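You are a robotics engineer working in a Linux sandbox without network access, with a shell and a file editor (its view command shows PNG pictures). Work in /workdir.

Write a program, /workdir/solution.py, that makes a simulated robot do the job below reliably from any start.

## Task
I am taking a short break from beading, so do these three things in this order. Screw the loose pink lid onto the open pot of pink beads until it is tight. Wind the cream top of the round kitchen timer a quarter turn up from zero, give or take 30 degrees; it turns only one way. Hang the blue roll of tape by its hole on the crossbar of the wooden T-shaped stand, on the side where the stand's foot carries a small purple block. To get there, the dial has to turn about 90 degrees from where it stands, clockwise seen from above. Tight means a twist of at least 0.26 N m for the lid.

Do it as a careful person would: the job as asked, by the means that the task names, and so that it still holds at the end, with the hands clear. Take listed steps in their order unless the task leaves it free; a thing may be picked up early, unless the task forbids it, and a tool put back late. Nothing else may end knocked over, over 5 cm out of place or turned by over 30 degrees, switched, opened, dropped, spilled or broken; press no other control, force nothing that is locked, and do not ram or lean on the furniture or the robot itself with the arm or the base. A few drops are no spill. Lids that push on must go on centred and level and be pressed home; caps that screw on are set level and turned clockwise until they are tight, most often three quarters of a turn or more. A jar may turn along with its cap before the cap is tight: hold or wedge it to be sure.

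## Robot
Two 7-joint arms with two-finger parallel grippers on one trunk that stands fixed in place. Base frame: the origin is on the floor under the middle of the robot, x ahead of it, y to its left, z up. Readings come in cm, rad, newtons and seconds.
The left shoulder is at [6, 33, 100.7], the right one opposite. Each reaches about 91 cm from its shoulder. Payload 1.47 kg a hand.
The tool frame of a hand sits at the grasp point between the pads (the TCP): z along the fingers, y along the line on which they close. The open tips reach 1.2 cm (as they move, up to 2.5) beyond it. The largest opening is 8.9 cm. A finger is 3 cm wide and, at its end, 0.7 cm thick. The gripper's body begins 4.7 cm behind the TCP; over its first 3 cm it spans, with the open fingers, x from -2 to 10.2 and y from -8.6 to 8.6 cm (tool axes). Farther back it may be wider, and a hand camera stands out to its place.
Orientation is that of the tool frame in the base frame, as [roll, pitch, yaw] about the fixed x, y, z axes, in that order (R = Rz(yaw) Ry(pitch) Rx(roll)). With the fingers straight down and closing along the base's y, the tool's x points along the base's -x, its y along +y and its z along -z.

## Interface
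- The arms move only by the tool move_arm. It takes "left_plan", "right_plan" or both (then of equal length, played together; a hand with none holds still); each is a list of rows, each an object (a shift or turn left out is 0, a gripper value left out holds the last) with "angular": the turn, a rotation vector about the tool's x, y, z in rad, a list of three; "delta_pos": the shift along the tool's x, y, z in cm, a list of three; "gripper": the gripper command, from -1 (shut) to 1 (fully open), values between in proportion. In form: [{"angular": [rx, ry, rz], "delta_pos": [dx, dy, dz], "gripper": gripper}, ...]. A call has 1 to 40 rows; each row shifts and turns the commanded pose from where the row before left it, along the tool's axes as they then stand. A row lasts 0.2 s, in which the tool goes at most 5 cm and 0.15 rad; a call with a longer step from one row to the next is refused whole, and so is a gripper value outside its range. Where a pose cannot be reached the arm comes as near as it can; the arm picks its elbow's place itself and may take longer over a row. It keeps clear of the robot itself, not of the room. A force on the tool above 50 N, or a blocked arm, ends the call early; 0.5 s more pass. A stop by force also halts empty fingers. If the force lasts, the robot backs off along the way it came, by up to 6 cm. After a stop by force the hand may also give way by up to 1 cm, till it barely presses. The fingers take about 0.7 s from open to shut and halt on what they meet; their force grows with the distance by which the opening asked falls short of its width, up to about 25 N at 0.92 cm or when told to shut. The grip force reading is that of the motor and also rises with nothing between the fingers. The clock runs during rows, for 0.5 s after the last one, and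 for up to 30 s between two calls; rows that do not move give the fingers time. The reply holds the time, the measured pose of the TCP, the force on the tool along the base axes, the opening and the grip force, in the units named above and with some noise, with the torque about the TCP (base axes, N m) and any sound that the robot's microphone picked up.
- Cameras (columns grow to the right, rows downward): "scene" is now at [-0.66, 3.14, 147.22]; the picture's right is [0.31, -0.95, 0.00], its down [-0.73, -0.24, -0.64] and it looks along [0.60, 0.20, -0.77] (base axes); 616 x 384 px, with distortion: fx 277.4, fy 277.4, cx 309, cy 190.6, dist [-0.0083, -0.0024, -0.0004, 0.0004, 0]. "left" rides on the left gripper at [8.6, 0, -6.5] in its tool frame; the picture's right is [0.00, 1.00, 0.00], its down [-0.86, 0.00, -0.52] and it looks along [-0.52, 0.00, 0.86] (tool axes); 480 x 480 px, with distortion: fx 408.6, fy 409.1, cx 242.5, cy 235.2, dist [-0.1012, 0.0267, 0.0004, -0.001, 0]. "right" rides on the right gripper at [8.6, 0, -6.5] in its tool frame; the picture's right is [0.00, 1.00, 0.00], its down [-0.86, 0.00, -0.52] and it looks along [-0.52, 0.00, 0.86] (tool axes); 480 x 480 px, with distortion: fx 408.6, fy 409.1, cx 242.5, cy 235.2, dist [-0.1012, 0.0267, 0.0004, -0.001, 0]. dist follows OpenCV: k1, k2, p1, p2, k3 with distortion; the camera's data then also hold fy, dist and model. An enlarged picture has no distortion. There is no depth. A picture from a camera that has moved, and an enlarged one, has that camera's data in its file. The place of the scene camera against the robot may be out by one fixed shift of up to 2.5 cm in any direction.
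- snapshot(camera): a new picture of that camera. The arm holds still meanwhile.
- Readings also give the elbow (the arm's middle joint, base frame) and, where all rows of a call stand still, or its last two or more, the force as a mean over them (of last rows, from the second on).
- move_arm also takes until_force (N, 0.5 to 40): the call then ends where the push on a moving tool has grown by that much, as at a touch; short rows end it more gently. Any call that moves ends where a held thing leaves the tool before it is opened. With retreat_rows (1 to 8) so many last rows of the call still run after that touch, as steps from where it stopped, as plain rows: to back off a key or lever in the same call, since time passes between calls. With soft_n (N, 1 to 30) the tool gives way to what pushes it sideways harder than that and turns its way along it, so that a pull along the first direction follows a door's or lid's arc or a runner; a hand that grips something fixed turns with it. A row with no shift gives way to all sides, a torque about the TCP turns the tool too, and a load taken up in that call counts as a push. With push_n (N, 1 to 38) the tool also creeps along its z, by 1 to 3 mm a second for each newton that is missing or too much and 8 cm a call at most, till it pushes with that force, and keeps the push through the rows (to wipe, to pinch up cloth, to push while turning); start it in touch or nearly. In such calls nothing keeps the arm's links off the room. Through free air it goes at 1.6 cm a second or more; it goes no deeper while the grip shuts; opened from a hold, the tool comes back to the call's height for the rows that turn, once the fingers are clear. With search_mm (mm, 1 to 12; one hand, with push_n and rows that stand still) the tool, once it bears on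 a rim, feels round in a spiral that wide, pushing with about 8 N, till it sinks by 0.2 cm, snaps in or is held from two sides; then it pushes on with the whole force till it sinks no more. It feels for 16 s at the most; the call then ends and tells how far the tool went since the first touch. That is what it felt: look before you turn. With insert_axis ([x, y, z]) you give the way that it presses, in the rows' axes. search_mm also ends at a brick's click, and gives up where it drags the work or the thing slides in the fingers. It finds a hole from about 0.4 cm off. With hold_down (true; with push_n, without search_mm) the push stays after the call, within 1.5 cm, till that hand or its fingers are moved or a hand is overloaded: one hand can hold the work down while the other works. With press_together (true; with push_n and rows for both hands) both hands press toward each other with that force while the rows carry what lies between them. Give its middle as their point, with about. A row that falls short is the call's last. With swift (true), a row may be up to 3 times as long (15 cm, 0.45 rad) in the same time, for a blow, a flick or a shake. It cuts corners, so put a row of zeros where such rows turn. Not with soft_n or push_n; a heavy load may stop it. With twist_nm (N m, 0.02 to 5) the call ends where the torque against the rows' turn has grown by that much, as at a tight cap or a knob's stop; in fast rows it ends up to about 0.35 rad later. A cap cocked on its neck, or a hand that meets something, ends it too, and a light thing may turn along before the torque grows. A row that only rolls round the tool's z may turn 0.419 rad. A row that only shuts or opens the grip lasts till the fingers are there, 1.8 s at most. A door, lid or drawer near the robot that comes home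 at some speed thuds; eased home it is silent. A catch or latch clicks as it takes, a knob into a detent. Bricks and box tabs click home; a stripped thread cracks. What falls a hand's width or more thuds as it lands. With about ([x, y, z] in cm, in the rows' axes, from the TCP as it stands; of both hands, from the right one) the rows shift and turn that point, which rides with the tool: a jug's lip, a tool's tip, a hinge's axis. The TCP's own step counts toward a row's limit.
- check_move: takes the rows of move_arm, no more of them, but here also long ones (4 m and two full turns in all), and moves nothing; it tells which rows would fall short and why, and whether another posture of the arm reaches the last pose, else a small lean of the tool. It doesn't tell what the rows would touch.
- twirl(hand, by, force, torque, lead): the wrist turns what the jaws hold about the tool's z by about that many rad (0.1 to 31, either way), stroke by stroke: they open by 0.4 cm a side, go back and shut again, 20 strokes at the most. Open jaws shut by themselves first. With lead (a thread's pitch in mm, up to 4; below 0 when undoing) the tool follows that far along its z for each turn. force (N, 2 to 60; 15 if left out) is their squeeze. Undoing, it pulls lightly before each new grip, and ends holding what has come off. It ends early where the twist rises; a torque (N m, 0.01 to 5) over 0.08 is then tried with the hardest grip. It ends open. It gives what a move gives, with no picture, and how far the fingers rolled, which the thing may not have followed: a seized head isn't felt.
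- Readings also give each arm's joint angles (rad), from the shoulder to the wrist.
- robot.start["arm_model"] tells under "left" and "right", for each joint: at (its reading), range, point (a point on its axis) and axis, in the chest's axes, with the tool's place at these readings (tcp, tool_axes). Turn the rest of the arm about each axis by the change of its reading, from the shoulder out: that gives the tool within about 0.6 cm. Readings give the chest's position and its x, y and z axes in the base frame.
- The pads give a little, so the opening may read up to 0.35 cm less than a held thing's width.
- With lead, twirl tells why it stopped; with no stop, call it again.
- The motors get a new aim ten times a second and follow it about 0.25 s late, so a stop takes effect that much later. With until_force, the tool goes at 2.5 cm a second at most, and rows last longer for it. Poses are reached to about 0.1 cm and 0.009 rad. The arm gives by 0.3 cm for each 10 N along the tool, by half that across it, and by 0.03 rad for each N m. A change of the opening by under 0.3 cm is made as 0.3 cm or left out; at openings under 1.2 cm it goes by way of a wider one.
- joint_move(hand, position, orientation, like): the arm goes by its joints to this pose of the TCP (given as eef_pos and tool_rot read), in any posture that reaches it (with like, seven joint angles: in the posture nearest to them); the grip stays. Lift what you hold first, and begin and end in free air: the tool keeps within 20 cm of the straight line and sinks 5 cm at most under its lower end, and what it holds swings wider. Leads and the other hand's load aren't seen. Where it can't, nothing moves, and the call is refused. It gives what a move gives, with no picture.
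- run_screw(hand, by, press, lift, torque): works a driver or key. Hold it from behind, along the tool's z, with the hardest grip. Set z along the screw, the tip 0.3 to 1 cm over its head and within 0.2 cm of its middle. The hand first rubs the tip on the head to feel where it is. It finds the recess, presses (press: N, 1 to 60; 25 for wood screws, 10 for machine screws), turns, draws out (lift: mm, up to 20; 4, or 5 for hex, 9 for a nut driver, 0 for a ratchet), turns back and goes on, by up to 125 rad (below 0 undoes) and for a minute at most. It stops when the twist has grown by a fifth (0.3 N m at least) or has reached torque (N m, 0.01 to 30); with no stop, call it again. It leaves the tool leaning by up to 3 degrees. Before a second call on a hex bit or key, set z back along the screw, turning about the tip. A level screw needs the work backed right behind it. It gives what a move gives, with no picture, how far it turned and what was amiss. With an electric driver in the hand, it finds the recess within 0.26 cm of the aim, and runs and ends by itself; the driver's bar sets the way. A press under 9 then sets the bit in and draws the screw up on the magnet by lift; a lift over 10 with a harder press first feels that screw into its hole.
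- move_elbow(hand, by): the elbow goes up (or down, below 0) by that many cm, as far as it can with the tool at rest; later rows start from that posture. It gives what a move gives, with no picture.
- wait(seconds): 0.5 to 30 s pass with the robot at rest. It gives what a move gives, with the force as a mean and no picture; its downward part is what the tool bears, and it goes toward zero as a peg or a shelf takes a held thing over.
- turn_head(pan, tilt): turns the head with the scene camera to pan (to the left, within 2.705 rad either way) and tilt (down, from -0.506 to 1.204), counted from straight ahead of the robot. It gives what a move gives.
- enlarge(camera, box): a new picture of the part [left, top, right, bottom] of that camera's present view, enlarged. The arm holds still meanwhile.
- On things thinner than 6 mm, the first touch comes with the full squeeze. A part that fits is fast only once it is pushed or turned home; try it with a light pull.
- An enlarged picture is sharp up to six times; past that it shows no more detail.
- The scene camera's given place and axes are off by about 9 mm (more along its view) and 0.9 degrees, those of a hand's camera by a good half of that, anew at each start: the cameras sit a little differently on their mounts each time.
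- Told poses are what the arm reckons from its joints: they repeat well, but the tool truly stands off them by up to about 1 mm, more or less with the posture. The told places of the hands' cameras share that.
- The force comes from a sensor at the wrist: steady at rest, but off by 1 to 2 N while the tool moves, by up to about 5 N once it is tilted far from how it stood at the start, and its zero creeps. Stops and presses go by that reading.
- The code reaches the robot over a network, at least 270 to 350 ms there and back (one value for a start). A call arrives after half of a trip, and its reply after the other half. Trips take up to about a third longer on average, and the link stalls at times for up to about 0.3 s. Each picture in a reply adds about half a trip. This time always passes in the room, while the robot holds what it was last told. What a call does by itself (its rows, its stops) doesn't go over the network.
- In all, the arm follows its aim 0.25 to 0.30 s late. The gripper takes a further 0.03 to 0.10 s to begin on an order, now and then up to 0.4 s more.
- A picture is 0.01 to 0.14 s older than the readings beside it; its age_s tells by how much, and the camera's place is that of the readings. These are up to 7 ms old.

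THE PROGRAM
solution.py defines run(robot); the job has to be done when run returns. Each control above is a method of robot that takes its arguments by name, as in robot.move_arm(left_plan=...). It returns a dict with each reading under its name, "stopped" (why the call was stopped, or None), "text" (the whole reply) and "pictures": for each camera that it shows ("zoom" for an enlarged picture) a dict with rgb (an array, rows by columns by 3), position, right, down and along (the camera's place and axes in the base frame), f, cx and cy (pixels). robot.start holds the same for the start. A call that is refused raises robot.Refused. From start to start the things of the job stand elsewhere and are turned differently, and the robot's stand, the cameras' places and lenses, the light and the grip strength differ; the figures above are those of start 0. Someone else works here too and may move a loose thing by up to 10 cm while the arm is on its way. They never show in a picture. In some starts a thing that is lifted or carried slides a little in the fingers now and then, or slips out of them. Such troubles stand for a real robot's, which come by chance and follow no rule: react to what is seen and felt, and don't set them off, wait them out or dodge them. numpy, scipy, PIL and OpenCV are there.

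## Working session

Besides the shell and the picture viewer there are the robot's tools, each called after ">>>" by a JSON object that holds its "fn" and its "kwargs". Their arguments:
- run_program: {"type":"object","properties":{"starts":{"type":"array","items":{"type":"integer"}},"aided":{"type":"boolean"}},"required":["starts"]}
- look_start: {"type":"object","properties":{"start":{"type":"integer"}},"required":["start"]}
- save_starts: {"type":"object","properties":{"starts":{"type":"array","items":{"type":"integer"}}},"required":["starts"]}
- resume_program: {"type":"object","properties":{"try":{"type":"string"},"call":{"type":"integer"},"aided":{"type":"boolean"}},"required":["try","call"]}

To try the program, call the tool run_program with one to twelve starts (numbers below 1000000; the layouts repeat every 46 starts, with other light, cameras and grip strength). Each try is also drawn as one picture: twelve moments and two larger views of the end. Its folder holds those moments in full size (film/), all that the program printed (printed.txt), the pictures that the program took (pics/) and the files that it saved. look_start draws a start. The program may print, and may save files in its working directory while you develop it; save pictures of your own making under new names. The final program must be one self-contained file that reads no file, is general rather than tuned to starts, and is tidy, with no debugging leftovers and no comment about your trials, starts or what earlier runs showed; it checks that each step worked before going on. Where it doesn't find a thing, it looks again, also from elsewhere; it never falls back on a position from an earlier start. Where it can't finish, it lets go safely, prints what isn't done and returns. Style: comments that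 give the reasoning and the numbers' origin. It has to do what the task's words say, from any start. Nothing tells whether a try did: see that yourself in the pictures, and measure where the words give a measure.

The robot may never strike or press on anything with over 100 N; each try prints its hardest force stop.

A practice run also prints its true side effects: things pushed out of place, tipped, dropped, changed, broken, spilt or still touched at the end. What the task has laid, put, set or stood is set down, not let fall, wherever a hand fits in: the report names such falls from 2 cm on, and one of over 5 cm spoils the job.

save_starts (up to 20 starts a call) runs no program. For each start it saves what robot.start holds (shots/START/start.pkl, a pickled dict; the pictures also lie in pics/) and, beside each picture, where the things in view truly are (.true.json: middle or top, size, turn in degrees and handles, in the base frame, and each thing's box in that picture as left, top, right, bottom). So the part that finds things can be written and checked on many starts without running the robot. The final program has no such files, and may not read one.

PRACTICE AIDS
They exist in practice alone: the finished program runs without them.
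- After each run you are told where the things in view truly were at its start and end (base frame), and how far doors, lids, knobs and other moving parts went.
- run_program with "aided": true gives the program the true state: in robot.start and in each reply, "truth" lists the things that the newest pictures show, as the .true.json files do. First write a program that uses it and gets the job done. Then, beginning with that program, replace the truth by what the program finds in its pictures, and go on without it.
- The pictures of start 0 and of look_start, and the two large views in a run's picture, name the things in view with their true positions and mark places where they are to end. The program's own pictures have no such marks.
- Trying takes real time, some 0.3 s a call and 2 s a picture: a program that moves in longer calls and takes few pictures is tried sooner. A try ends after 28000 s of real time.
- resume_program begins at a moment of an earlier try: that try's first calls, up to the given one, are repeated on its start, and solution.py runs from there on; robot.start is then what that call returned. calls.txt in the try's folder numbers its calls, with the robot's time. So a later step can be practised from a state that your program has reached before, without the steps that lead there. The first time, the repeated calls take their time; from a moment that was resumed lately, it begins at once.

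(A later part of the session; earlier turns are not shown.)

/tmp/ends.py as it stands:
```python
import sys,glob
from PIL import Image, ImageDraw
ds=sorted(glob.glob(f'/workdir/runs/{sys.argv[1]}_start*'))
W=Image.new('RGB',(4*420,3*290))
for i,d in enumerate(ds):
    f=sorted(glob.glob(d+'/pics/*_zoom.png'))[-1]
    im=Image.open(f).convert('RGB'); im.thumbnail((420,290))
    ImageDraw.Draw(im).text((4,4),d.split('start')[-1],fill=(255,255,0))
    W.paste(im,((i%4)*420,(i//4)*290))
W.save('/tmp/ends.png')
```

>>> {"fn": "run_program", "kwargs": {"starts": [564,565,566,567,569,570,571,572,573,574,575]}}

```text
start 564: the program ran to its end; ended at 324 s after 189 calls; force stops 0; side effects: none; picture: runs/067_start564/film.png
truly, at the start (base frame, cm): pink bead pot middle [53.8, -4.1, 78.0], turned 89.0 degrees; dial middle [58.1, -16.8, 79.8], turned to 0.0 degrees (shut 0.0, open 355.0); masking tape middle [56.2, 44.4, 76.2], turned 150.0 degrees; stand's bar top [78.4, 14.8, 92.8], turned -34.0 degrees; kitchen timer middle [58.1, -16.8, 76.7], turned -136.0 degrees; lid middle [53.0, -30.0, 75.6], turned -90.0 degrees; loose blue loom band middle [69.4, -22.2, 75.1]; loose blue loom band middle [71.5, -20.0, 75.1]; loose blue loom band middle [69.9, -26.0, 75.1]; loose blue loom band middle [71.8, -21.9, 75.2]; loose blue loom band middle [72.5, -23.8, 75.1]; loose blue loom band middle [71.7, -26.1, 75.1]; loose blue loom band middle [73.1, -22.9, 75.1]; tool drawer middle [59.2, -28.0, 65.1], slid to 0.0 (shut 0.0, open 28.0); bracelet stand middle [74.3, 17.6, 85.1], turned -34.0 degrees; loose pink loom band middle [78.1, -19.7, 75.1]
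truly, at the end (base frame, cm): pink bead pot middle [53.6, -4.3, 78.0], turned 88.0 degrees; dial middle [58.1, -16.9, 79.8], turned to 90.6 degrees (shut 0.0, open 355.0); masking tape middle [78.5, 14.6, 89.0], turned 80.0 degrees; stand's bar top [78.4, 14.7, 92.8], turned -34.0 degrees
truly, parts that move: dial turns from 0 (shut) to 355 (open) degrees: 0 at the start, 0 to 99.3 on the way, 90.6 at the end; tool drawer slides from 0 (shut) to 280 (open) mm: 0 at the start, 0 to 0 on the way, 0 at the end; kitchen scale tare button slides from 0 (shut) to 2 (open) mm: -0 at the start, -0 to -0 on the way, -0 at the end; band drawer slides from 0 (shut) to 280 (open) mm: 0 at the start, 0 to 0 on the way, 0 at the end
The lid is tight: it bore 0.40 N m.
All is done.

start 565: the program ran to its end; ended at 405 s after 237 calls; force stops 0; side effects: none; picture: runs/067_start565/film.png
truly, at the start (base frame, cm): pink bead pot middle [66.0, -11.5, 78.0], turned -101.0 degrees; dial middle [81.9, -33.8, 79.8], turned to 0.0 degrees (shut 0.0, open 355.0); masking tape middle [56.8, 23.4, 76.2], turned 65.0 degrees; stand's bar top [79.5, 8.8, 92.8], turned 4.0 degrees; lid middle [63.0, -30.0, 75.6], turned -90.0 degrees
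truly, at the end (base frame, cm): pink bead pot middle [65.9, -11.9, 78.0], turned -93.0 degrees; dial middle [81.8, -33.9, 79.8], turned to 89.9 degrees (shut 0.0, open 355.0); masking tape middle [80.0, 8.9, 89.1], turned 52.0 degrees; stand's bar top [79.5, 8.9, 92.8], turned 4.0 degrees
truly, parts that move: dial turns from 0 (shut) to 355 (open) degrees: 0 at the start, 0 to 99.2 on the way, 89.9 at the end; tool drawer slides from 0 (shut) to 280 (open) mm: 0 at the start, 0 to 0 on the way, 0 at the end; band drawer slides from 0 (shut) to 280 (open) mm: 0 at the start, 0 to 0 on the way, 0 at the end
The lid is tight: it bore 0.39 N m.
All is done.

start 566: the program ran to its end; ended at 341 s after 206 calls; force stops 0; side effects: none; picture: runs/067_start566/film.png
truly, at the start (base frame, cm): pink bead pot middle [53.2, -11.6, 78.0], turned -41.0 degrees; dial middle [75.6, 12.9, 79.8], turned to 0.0 degrees (shut 0.0, open 355.0); masking tape middle [45.5, 16.5, 76.2], turned 8.0 degrees; stand's bar top [58.9, 17.6, 92.8], turned 86.0 degrees; bracelet stand middle [58.6, 12.6, 85.1], turned 86.0 degrees; lid middle [53.0, -25.0, 75.6], turned -90.0 degrees; loom base middle [57.1, 15.5, 76.8], turned 86.0 degrees; loose blue loom band middle [69.4, -17.1, 75.1]; loose blue loom band middle [69.9, -21.0, 75.1]; loose blue loom band middle [71.5, -15.0, 75.1]; loose blue loom band middle [71.8, -16.9, 75.2]; loose blue loom band middle [71.7, -21.1, 75.1]; loose blue loom band middle [72.5, -18.8, 75.1]; loose blue loom band middle [73.1, -17.9, 75.1]; tool drawer middle [59.2, -23.0, 65.1], slid to 0.0 (shut 0.0, open 28.0); kitchen timer middle [75.6, 12.9, 76.7], turned 71.0 degrees
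truly, at the end (base frame, cm): pink bead pot middle [53.1, -11.5, 78.0], turned -39.0 degrees; dial middle [75.6, 12.9, 79.8], turned to 92.0 degrees (shut 0.0, open 355.0); masking tape middle [58.9, 17.8, 89.0], turned 11.0 degrees; stand's bar top [58.9, 17.6, 92.8], turned 86.0 degrees
truly, parts that move: dial turns from 0 (shut) to 355 (open) degrees: 0 at the start, 0 to 100.4 on the way, 92 at the end; tool drawer slides from 0 (shut) to 280 (open) mm: 0 at the start, 0 to 0 on the way, 0 at the end; band drawer slides from 0 (shut) to 280 (open) mm: 0 at the start, 0 to 0 on the way, 0 at the end
The lid is tight: it bore 0.41 N m.
All is done.

start 567: the program ran to its end; ended at 315 s after 185 calls; force stops 0; side effects: none; picture: runs/067_start567/film.png
truly, at the start (base frame, cm): pink bead pot middle [65.7, -23.5, 78.0], turned 149.0 degrees; dial middle [65.5, 6.5, 79.8], turned to 0.0 degrees (shut 0.0, open 355.0); masking tape middle [48.1, 25.1, 76.2], turned 21.0 degrees; lid middle [53.0, -20.0, 75.6], turned -90.0 degrees; kitchen timer middle [65.5, 6.5, 76.7], turned -73.0 degrees; loose blue loom band middle [69.4, -12.2, 75.1]; loose blue loom band middle [69.9, -16.0, 75.1]; bracelet stand middle [75.8, 21.9, 85.1], turned 95.0 degrees; loom base middle [73.9, 24.6, 76.8], turned 95.0 degrees; loose blue loom band middle [71.7, -16.1, 75.1]; loose blue loom band middle [71.8, -11.9, 75.2]; loose blue loom band middle [71.5, -10.0, 75.1]; loose blue loom band middle [72.5, -13.8, 75.1]; loose blue loom band middle [73.1, -12.9, 75.1]; tool drawer middle [59.2, -18.0, 65.1], slid to 0.0 (shut 0.0, open 28.0)
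truly, at the end (base frame, cm): pink bead pot middle [65.7, -23.6, 78.0], turned 151.0 degrees; dial middle [65.8, 6.2, 79.8], turned to 89.8 degrees (shut 0.0, open 355.0); masking tape middle [75.4, 27.4, 89.0], turned 20.0 degrees; stand's bar top [75.4, 26.9, 92.8], turned 95.0 degrees
truly, parts that move: dial turns from 0 (shut) to 355 (open) degrees: 0 at the start, 0 to 97.4 on the way, 89.8 at the end; tool drawer slides from 0 (shut) to 280 (open) mm: 0 at the start, 0 to 0 on the way, 0 at the end; band drawer slides from 0 (shut) to 280 (open) mm: 0 at the start, 0 to 0 on the way, 0 at the end; band box lid turns from 0 (shut) to 115 (open) degrees: 115 at the start, 115 to 115 on the way, 115 at the end
The lid is tight: it bore 0.44 N m.
All is done.

start 569: the program ran to its end; ended at 350 s after 192 calls; force stops 0; side effects: none; picture: runs/067_start569/film.png
truly, at the start (base frame, cm): pink bead pot middle [58.0, 8.4, 78.0], turned 143.0 degrees; dial middle [75.9, -30.0, 79.8], turned to 0.0 degrees (shut 0.0, open 355.0); masking tape middle [67.3, 39.6, 76.2], turned 56.0 degrees; stand's bar top [74.4, 22.2, 92.8], turned 141.0 degrees; lid middle [58.0, -25.0, 75.6], turned -90.0 degrees; loose blue loom band middle [74.4, -17.2, 75.1]; loose blue loom band middle [74.9, -21.0, 75.1]; loose blue loom band middle [76.5, -15.0, 75.1]; loose blue loom band middle [76.8, -16.9, 75.2]; loose blue loom band middle [76.7, -21.1, 75.1]; tool drawer middle [64.2, -23.0, 65.1], slid to 0.0 (shut 0.0, open 28.0); loose blue loom band middle [77.5, -18.8, 75.1]; kitchen timer middle [75.9, -30.0, 76.7], turned -85.0 degrees; loose blue loom band middle [78.1, -17.9, 75.1]
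truly, at the end (base frame, cm): pink bead pot middle [58.2, 8.4, 78.0], turned 143.0 degrees; dial middle [76.2, -29.8, 79.8], turned to 90.8 degrees (shut 0.0, open 355.0); masking tape middle [74.1, 22.4, 89.0], turned 39.0 degrees; stand's bar top [74.4, 22.2, 92.8], turned 141.0 degrees
truly, parts that move: dial turns from 0 (shut) to 355 (open) degrees: 0 at the start, 0 to 99.3 on the way, 90.8 at the end; tool drawer slides from 0 (shut) to 280 (open) mm: 0 at the start, 0 to 0 on the way, 0 at the end; kitchen scale tare button slides from 0 (shut) to 2 (open) mm: -0 at the start, -0 to -0 on the way, -0 at the end; band drawer slides from 0 (shut) to 280 (open) mm: 0 at the start, 0 to 0 on the way, 0 at the end
The lid is tight: it bore 0.42 N m.
All is done.

start 570: the program ran to its end; ended at 411 s after 225 calls; force stops 0; side effects: none; picture: runs/067_start570/film.png
truly, at the start (base frame, cm): pink bead pot middle [66.3, -18.2, 78.0], turned 89.0 degrees; dial middle [58.0, -1.8, 79.8], turned to 0.0 degrees (shut 0.0, open 355.0); masking tape middle [66.2, 43.1, 76.2], turned 158.0 degrees; stand's bar top [76.5, 22.2, 92.8], turned 79.0 degrees; orange pony bead middle [79.4, -55.2, 75.7], turned -38.0 degrees; green pony bead middle [79.1, -54.1, 75.7], turned -58.0 degrees; kitchen timer middle [58.0, -1.8, 76.7], turned 28.0 degrees; purple pony bead middle [80.2, -52.3, 75.7], turned -66.0 degrees
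truly, at the end (base frame, cm): pink bead pot middle [66.8, -18.4, 78.0], turned 97.0 degrees; dial middle [58.0, -2.0, 79.8], turned to 93.3 degrees (shut 0.0, open 355.0); masking tape middle [76.6, 22.8, 89.0], turned -175.0 degrees; stand's bar top [76.6, 22.2, 92.8], turned 79.0 degrees
truly, parts that move: dial turns from 0 (shut) to 355 (open) degrees: 0 at the start, 0 to 100.4 on the way, 93.3 at the end; tool drawer slides from 0 (shut) to 280 (open) mm: 0 at the start, 0 to 0 on the way, 0 at the end; band box lid turns from 0 (shut) to 115 (open) degrees: 115 at the start, 115 to 115 on the way, 115 at the end; kitchen scale tare button slides from 0 (shut) to 2 (open) mm: -0 at the start, -0 to -0 on the way, -0 at the end; band drawer slides from 0 (shut) to 280 (open) mm: 0 at the start, 0 to 0 on the way, 0 at the end
The lid is tight: it bore 0.41 N m.
All is done.

start 571: the program ran to its end; ended at 352 s after 199 calls; force stops 0; side effects: none; picture: runs/067_start571/film.png
truly, at the start (base frame, cm): pink bead pot middle [56.5, -38.7, 78.0], turned -18.0 degrees; dial middle [77.7, -26.4, 79.8], turned to 0.0 degrees (shut 0.0, open 355.0); masking tape middle [52.0, 26.2, 76.2], turned 168.0 degrees; stand's bar top [58.4, 2.8, 92.8], turned 88.0 degrees; lid middle [58.0, -25.0, 75.6], turned -90.0 degrees; bracelet stand middle [58.2, -2.2, 85.1], turned 88.0 degrees; loom base middle [56.6, 0.7, 76.8], turned 88.0 degrees
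truly, at the end (base frame, cm): pink bead pot middle [56.7, -38.5, 78.0], turned -17.0 degrees; dial middle [77.9, -26.0, 79.8], turned to 87.3 degrees (shut 0.0, open 355.0); masking tape middle [58.4, 3.3, 89.0], turned -168.0 degrees; stand's bar top [58.4, 2.8, 92.8], turned 88.0 degrees
truly, parts that move: dial turns from 0 (shut) to 355 (open) degrees: 0 at the start, 0 to 98.5 on the way, 87.3 at the end; tool drawer slides from 0 (shut) to 280 (open) mm: 0 at the start, 0 to 0 on the way, 0 at the end; band drawer slides from 0 (shut) to 280 (open) mm: 0 at the start, 0 to 0 on the way, 0 at the end
The lid is tight: it bore 0.40 N m.
All is done.

start 572: the program ran to its end; ended at 379 s after 222 calls; force stops 0; side effects: none; picture: runs/067_start572/film.png
truly, at the start (base frame, cm): pink bead pot middle [66.1, 2.4, 78.0], turned 22.0 degrees; dial middle [64.1, 15.5, 79.8], turned to 0.0 degrees (shut 0.0, open 355.0); masking tape middle [63.7, 42.2, 76.2], turned -144.0 degrees; stand's bar top [81.8, 25.2, 92.8], turned 66.0 degrees; kitchen timer middle [64.1, 15.5, 76.7], turned -87.0 degrees
truly, at the end (base frame, cm): pink bead pot middle [65.7, 2.5, 78.0], turned 31.0 degrees; dial middle [64.4, 15.3, 79.8], turned to 92.1 degrees (shut 0.0, open 355.0); masking tape middle [81.9, 25.6, 89.0], turned 173.0 degrees; stand's bar top [81.7, 25.2, 92.8], turned 67.0 degrees
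truly, parts that move: dial turns from 0 (shut) to 355 (open) degrees: 0 at the start, 0 to 99.4 on the way, 92.1 at the end; tool drawer slides from 0 (shut) to 280 (open) mm: 0 at the start, 0 to 0 on the way, 0 at the end; kitchen scale tare button slides from 0 (shut) to 2 (open) mm: -0 at the start, -0 to -0 on the way, -0 at the end; band drawer slides from 0 (shut) to 280 (open) mm: 0 at the start, 0 to 0 on the way, 0 at the end
The lid is tight: it bore 0.45 N m.
All is done.

start 573: the program ran to its end; ended at 380 s after 222 calls; force stops 0; side effects: none; picture: runs/067_start573/film.png
truly, at the start (base frame, cm): pink bead pot middle [62.0, -35.5, 78.0], turned -88.0 degrees; dial middle [54.5, -2.7, 79.8], turned to 0.0 degrees (shut 0.0, open 355.0); masking tape middle [50.2, 31.2, 76.2], turned 0.0 degrees; stand's bar top [65.6, 29.0, 92.8], turned 170.0 degrees; kitchen timer middle [54.5, -2.7, 76.7], turned -83.0 degrees; bracelet stand middle [70.5, 28.1, 85.1], turned 170.0 degrees; loom base middle [67.4, 27.0, 76.8], turned 170.0 degrees; lid middle [58.0, -25.0, 75.6], turned -90.0 degrees
truly, at the end (base frame, cm): pink bead pot middle [61.9, -35.5, 78.0], turned -79.0 degrees; dial middle [54.7, -2.8, 79.8], turned to 93.4 degrees (shut 0.0, open 355.0); masking tape middle [65.0, 29.2, 89.0], turned 65.0 degrees; stand's bar top [65.6, 29.1, 92.8], turned 169.0 degrees
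truly, parts that move: dial turns from 0 (shut) to 355 (open) degrees: 0 at the start, 0 to 101.1 on the way, 93.4 at the end; tool drawer slides from 0 (shut) to 280 (open) mm: 0 at the start, 0 to 0 on the way, 0 at the end; band drawer slides from 0 (shut) to 280 (open) mm: 0 at the start, 0 to 0 on the way, 0 at the end; kitchen scale tare button slides from 0 (shut) to 2 (open) mm: -0 at the start, -0 to -0 on the way, -0 at the end
The lid is tight: it bore 0.39 N m.
All is done.

start 574: the program ran to its end; ended at 386 s after 223 calls; force stops 0; side effects: none; picture: runs/067_start574/film.png
truly, at the start (base frame, cm): pink bead pot middle [63.8, -15.9, 78.0], turned 150.0 degrees; dial middle [58.5, 4.5, 79.8], turned to 0.0 degrees (shut 0.0, open 355.0); masking tape middle [63.8, 47.7, 76.2], turned 87.0 degrees; stand's bar top [75.1, 27.5, 92.8], turned 55.0 degrees; kitchen timer middle [58.5, 4.5, 76.7], turned -59.0 degrees; bracelet stand middle [72.2, 23.4, 85.1], turned 55.0 degrees
truly, at the end (base frame, cm): pink bead pot middle [64.3, -16.0, 78.0], turned 150.0 degrees; dial middle [58.5, 4.5, 79.8], turned to 89.0 degrees (shut 0.0, open 355.0); masking tape middle [75.3, 27.9, 89.1], turned 173.0 degrees; stand's bar top [75.1, 27.5, 92.8], turned 55.0 degrees
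truly, parts that move: dial turns from 0 (shut) to 355 (open) degrees: 0 at the start, 0 to 99.7 on the way, 89 at the end; tool drawer slides from 0 (shut) to 280 (open) mm: 0 at the start, 0 to 0 on the way, 0 at the end; kitchen scale tare button slides from 0 (shut) to 2 (open) mm: -0 at the start, -0 to -0 on the way, -0 at the end; band drawer slides from 0 (shut) to 280 (open) mm: 0 at the start, 0 to 0 on the way, 0 at the end
The lid is tight: it bore 0.46 N m.
All is done.

start 575: the program ran to its end; ended at 360 s after 213 calls; force stops 0; side effects: none; picture: runs/067_start575/film.png
truly, at the start (base frame, cm): pink bead pot middle [69.4, -18.3, 78.0], turned 145.0 degrees; dial middle [56.7, -0.7, 79.8], turned to 0.0 degrees (shut 0.0, open 355.0); masking tape middle [58.8, 42.1, 76.2], turned 128.0 degrees; stand's bar top [76.8, 22.1, 92.8], turned 105.0 degrees; kitchen timer middle [56.7, -0.7, 76.7], turned 101.0 degrees
truly, at the end (base frame, cm): pink bead pot middle [69.6, -18.5, 78.0], turned 150.0 degrees; dial middle [56.7, -0.7, 79.8], turned to 94.3 degrees (shut 0.0, open 355.0); masking tape middle [76.6, 22.6, 88.9], turned 23.0 degrees; stand's bar top [76.8, 22.1, 92.8], turned 105.0 degrees
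truly, parts that move: dial turns from 0 (shut) to 355 (open) degrees: 0 at the start, 0 to 102.2 on the way, 94.3 at the end; tool drawer slides from 0 (shut) to 280 (open) mm: 0 at the start, 0 to 0 on the way, 0 at the end; kitchen scale tare button slides from 0 (shut) to 2 (open) mm: -0 at the start, -0 to -0 on the way, -0 at the end; band drawer slides from 0 (shut) to 280 (open) mm: 0 at the start, 0 to 0 on the way, 0 at the end; band box lid turns from 0 (shut) to 115 (open) degrees: 115 at the start, 115 to 115 on the way, 115 at the end
The lid is tight: it bore 0.44 N m.
All is done.
```

```bash
cd /workdir; md5sum solution.py runs/067_start575/solution.py /tmp/solution_v7.py; grep -nE "^(import|from) " solution.py; grep -ciE "truth|pickle|open\(" solution.py; echo "done: $(cat runs/06[4-7]_start*/printed.txt | grep -c 'All is done')"; grep -H "While\|slipped\|Not done" runs/06[4-7]_start*/printed.txt; cat runs/06[4-7]_start*/printed.txt | grep -o "bore 0\.[0-9]*" | sort | sed -n '1p;$p'; python3 /tmp/ends.py 067
```

```text
1ffc9245fea24139394dcba13005466c  solution.py
1ffc9245fea24139394dcba13005466c  runs/067_start575/solution.py
1ffc9245fea24139394dcba13005466c  /tmp/solution_v7.py
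8:import itertools
9:import math
10:from dataclasses import dataclass, replace
11:from functools import partial
13:import cv2
14:import numpy as np
15:from scipy import ndimage, optimize
16:from scipy.spatial.transform import Rotation
0
done: 46
runs/064_start579/printed.txt:While trying to hang up the tape: it slipped from the fingers.
runs/065_start568/printed.txt:While trying to hang up the tape: the left hand met something on its way.
runs/065_start568/printed.txt:While trying to hang up the tape: it slipped from the fingers.
runs/065_start593/printed.txt:While trying to hang up the tape: it slipped from the fingers.
runs/065_start593/printed.txt:While trying to hang up the tape: the left hand met something on its way.
runs/066_start555/printed.txt:While trying to hang up the tape: the tape is not seen where it should be.
runs/066_start557/printed.txt:While trying to hang up the tape: the fingers shut at 0.0 cm, not on the tape.
bore 0.38
bore 0.50
```

View /tmp/ends.png

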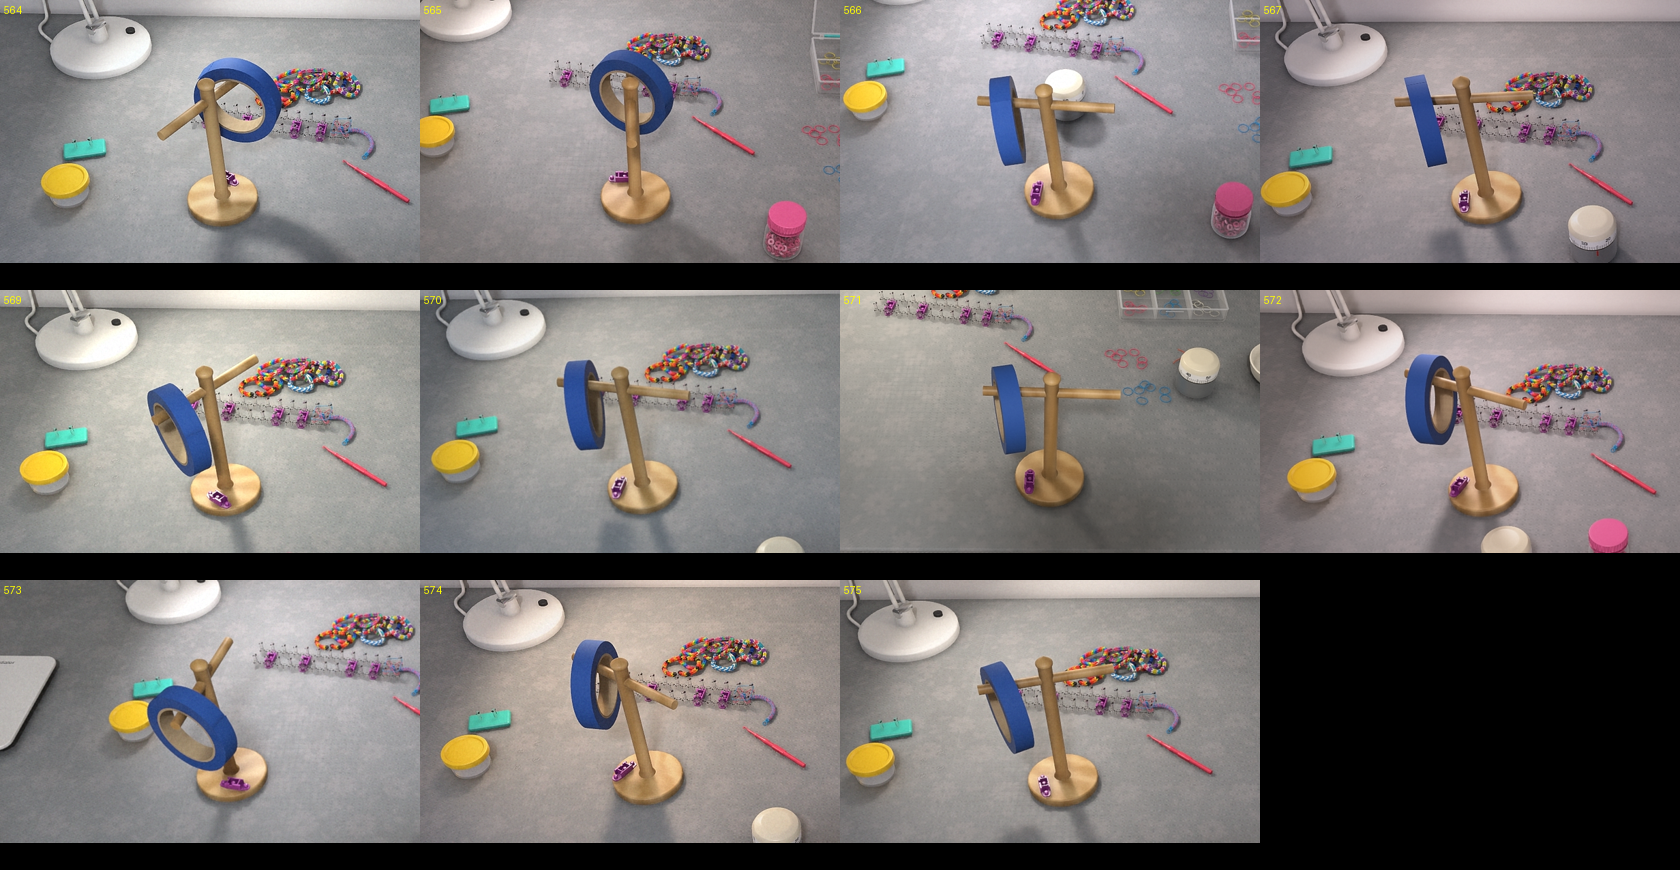

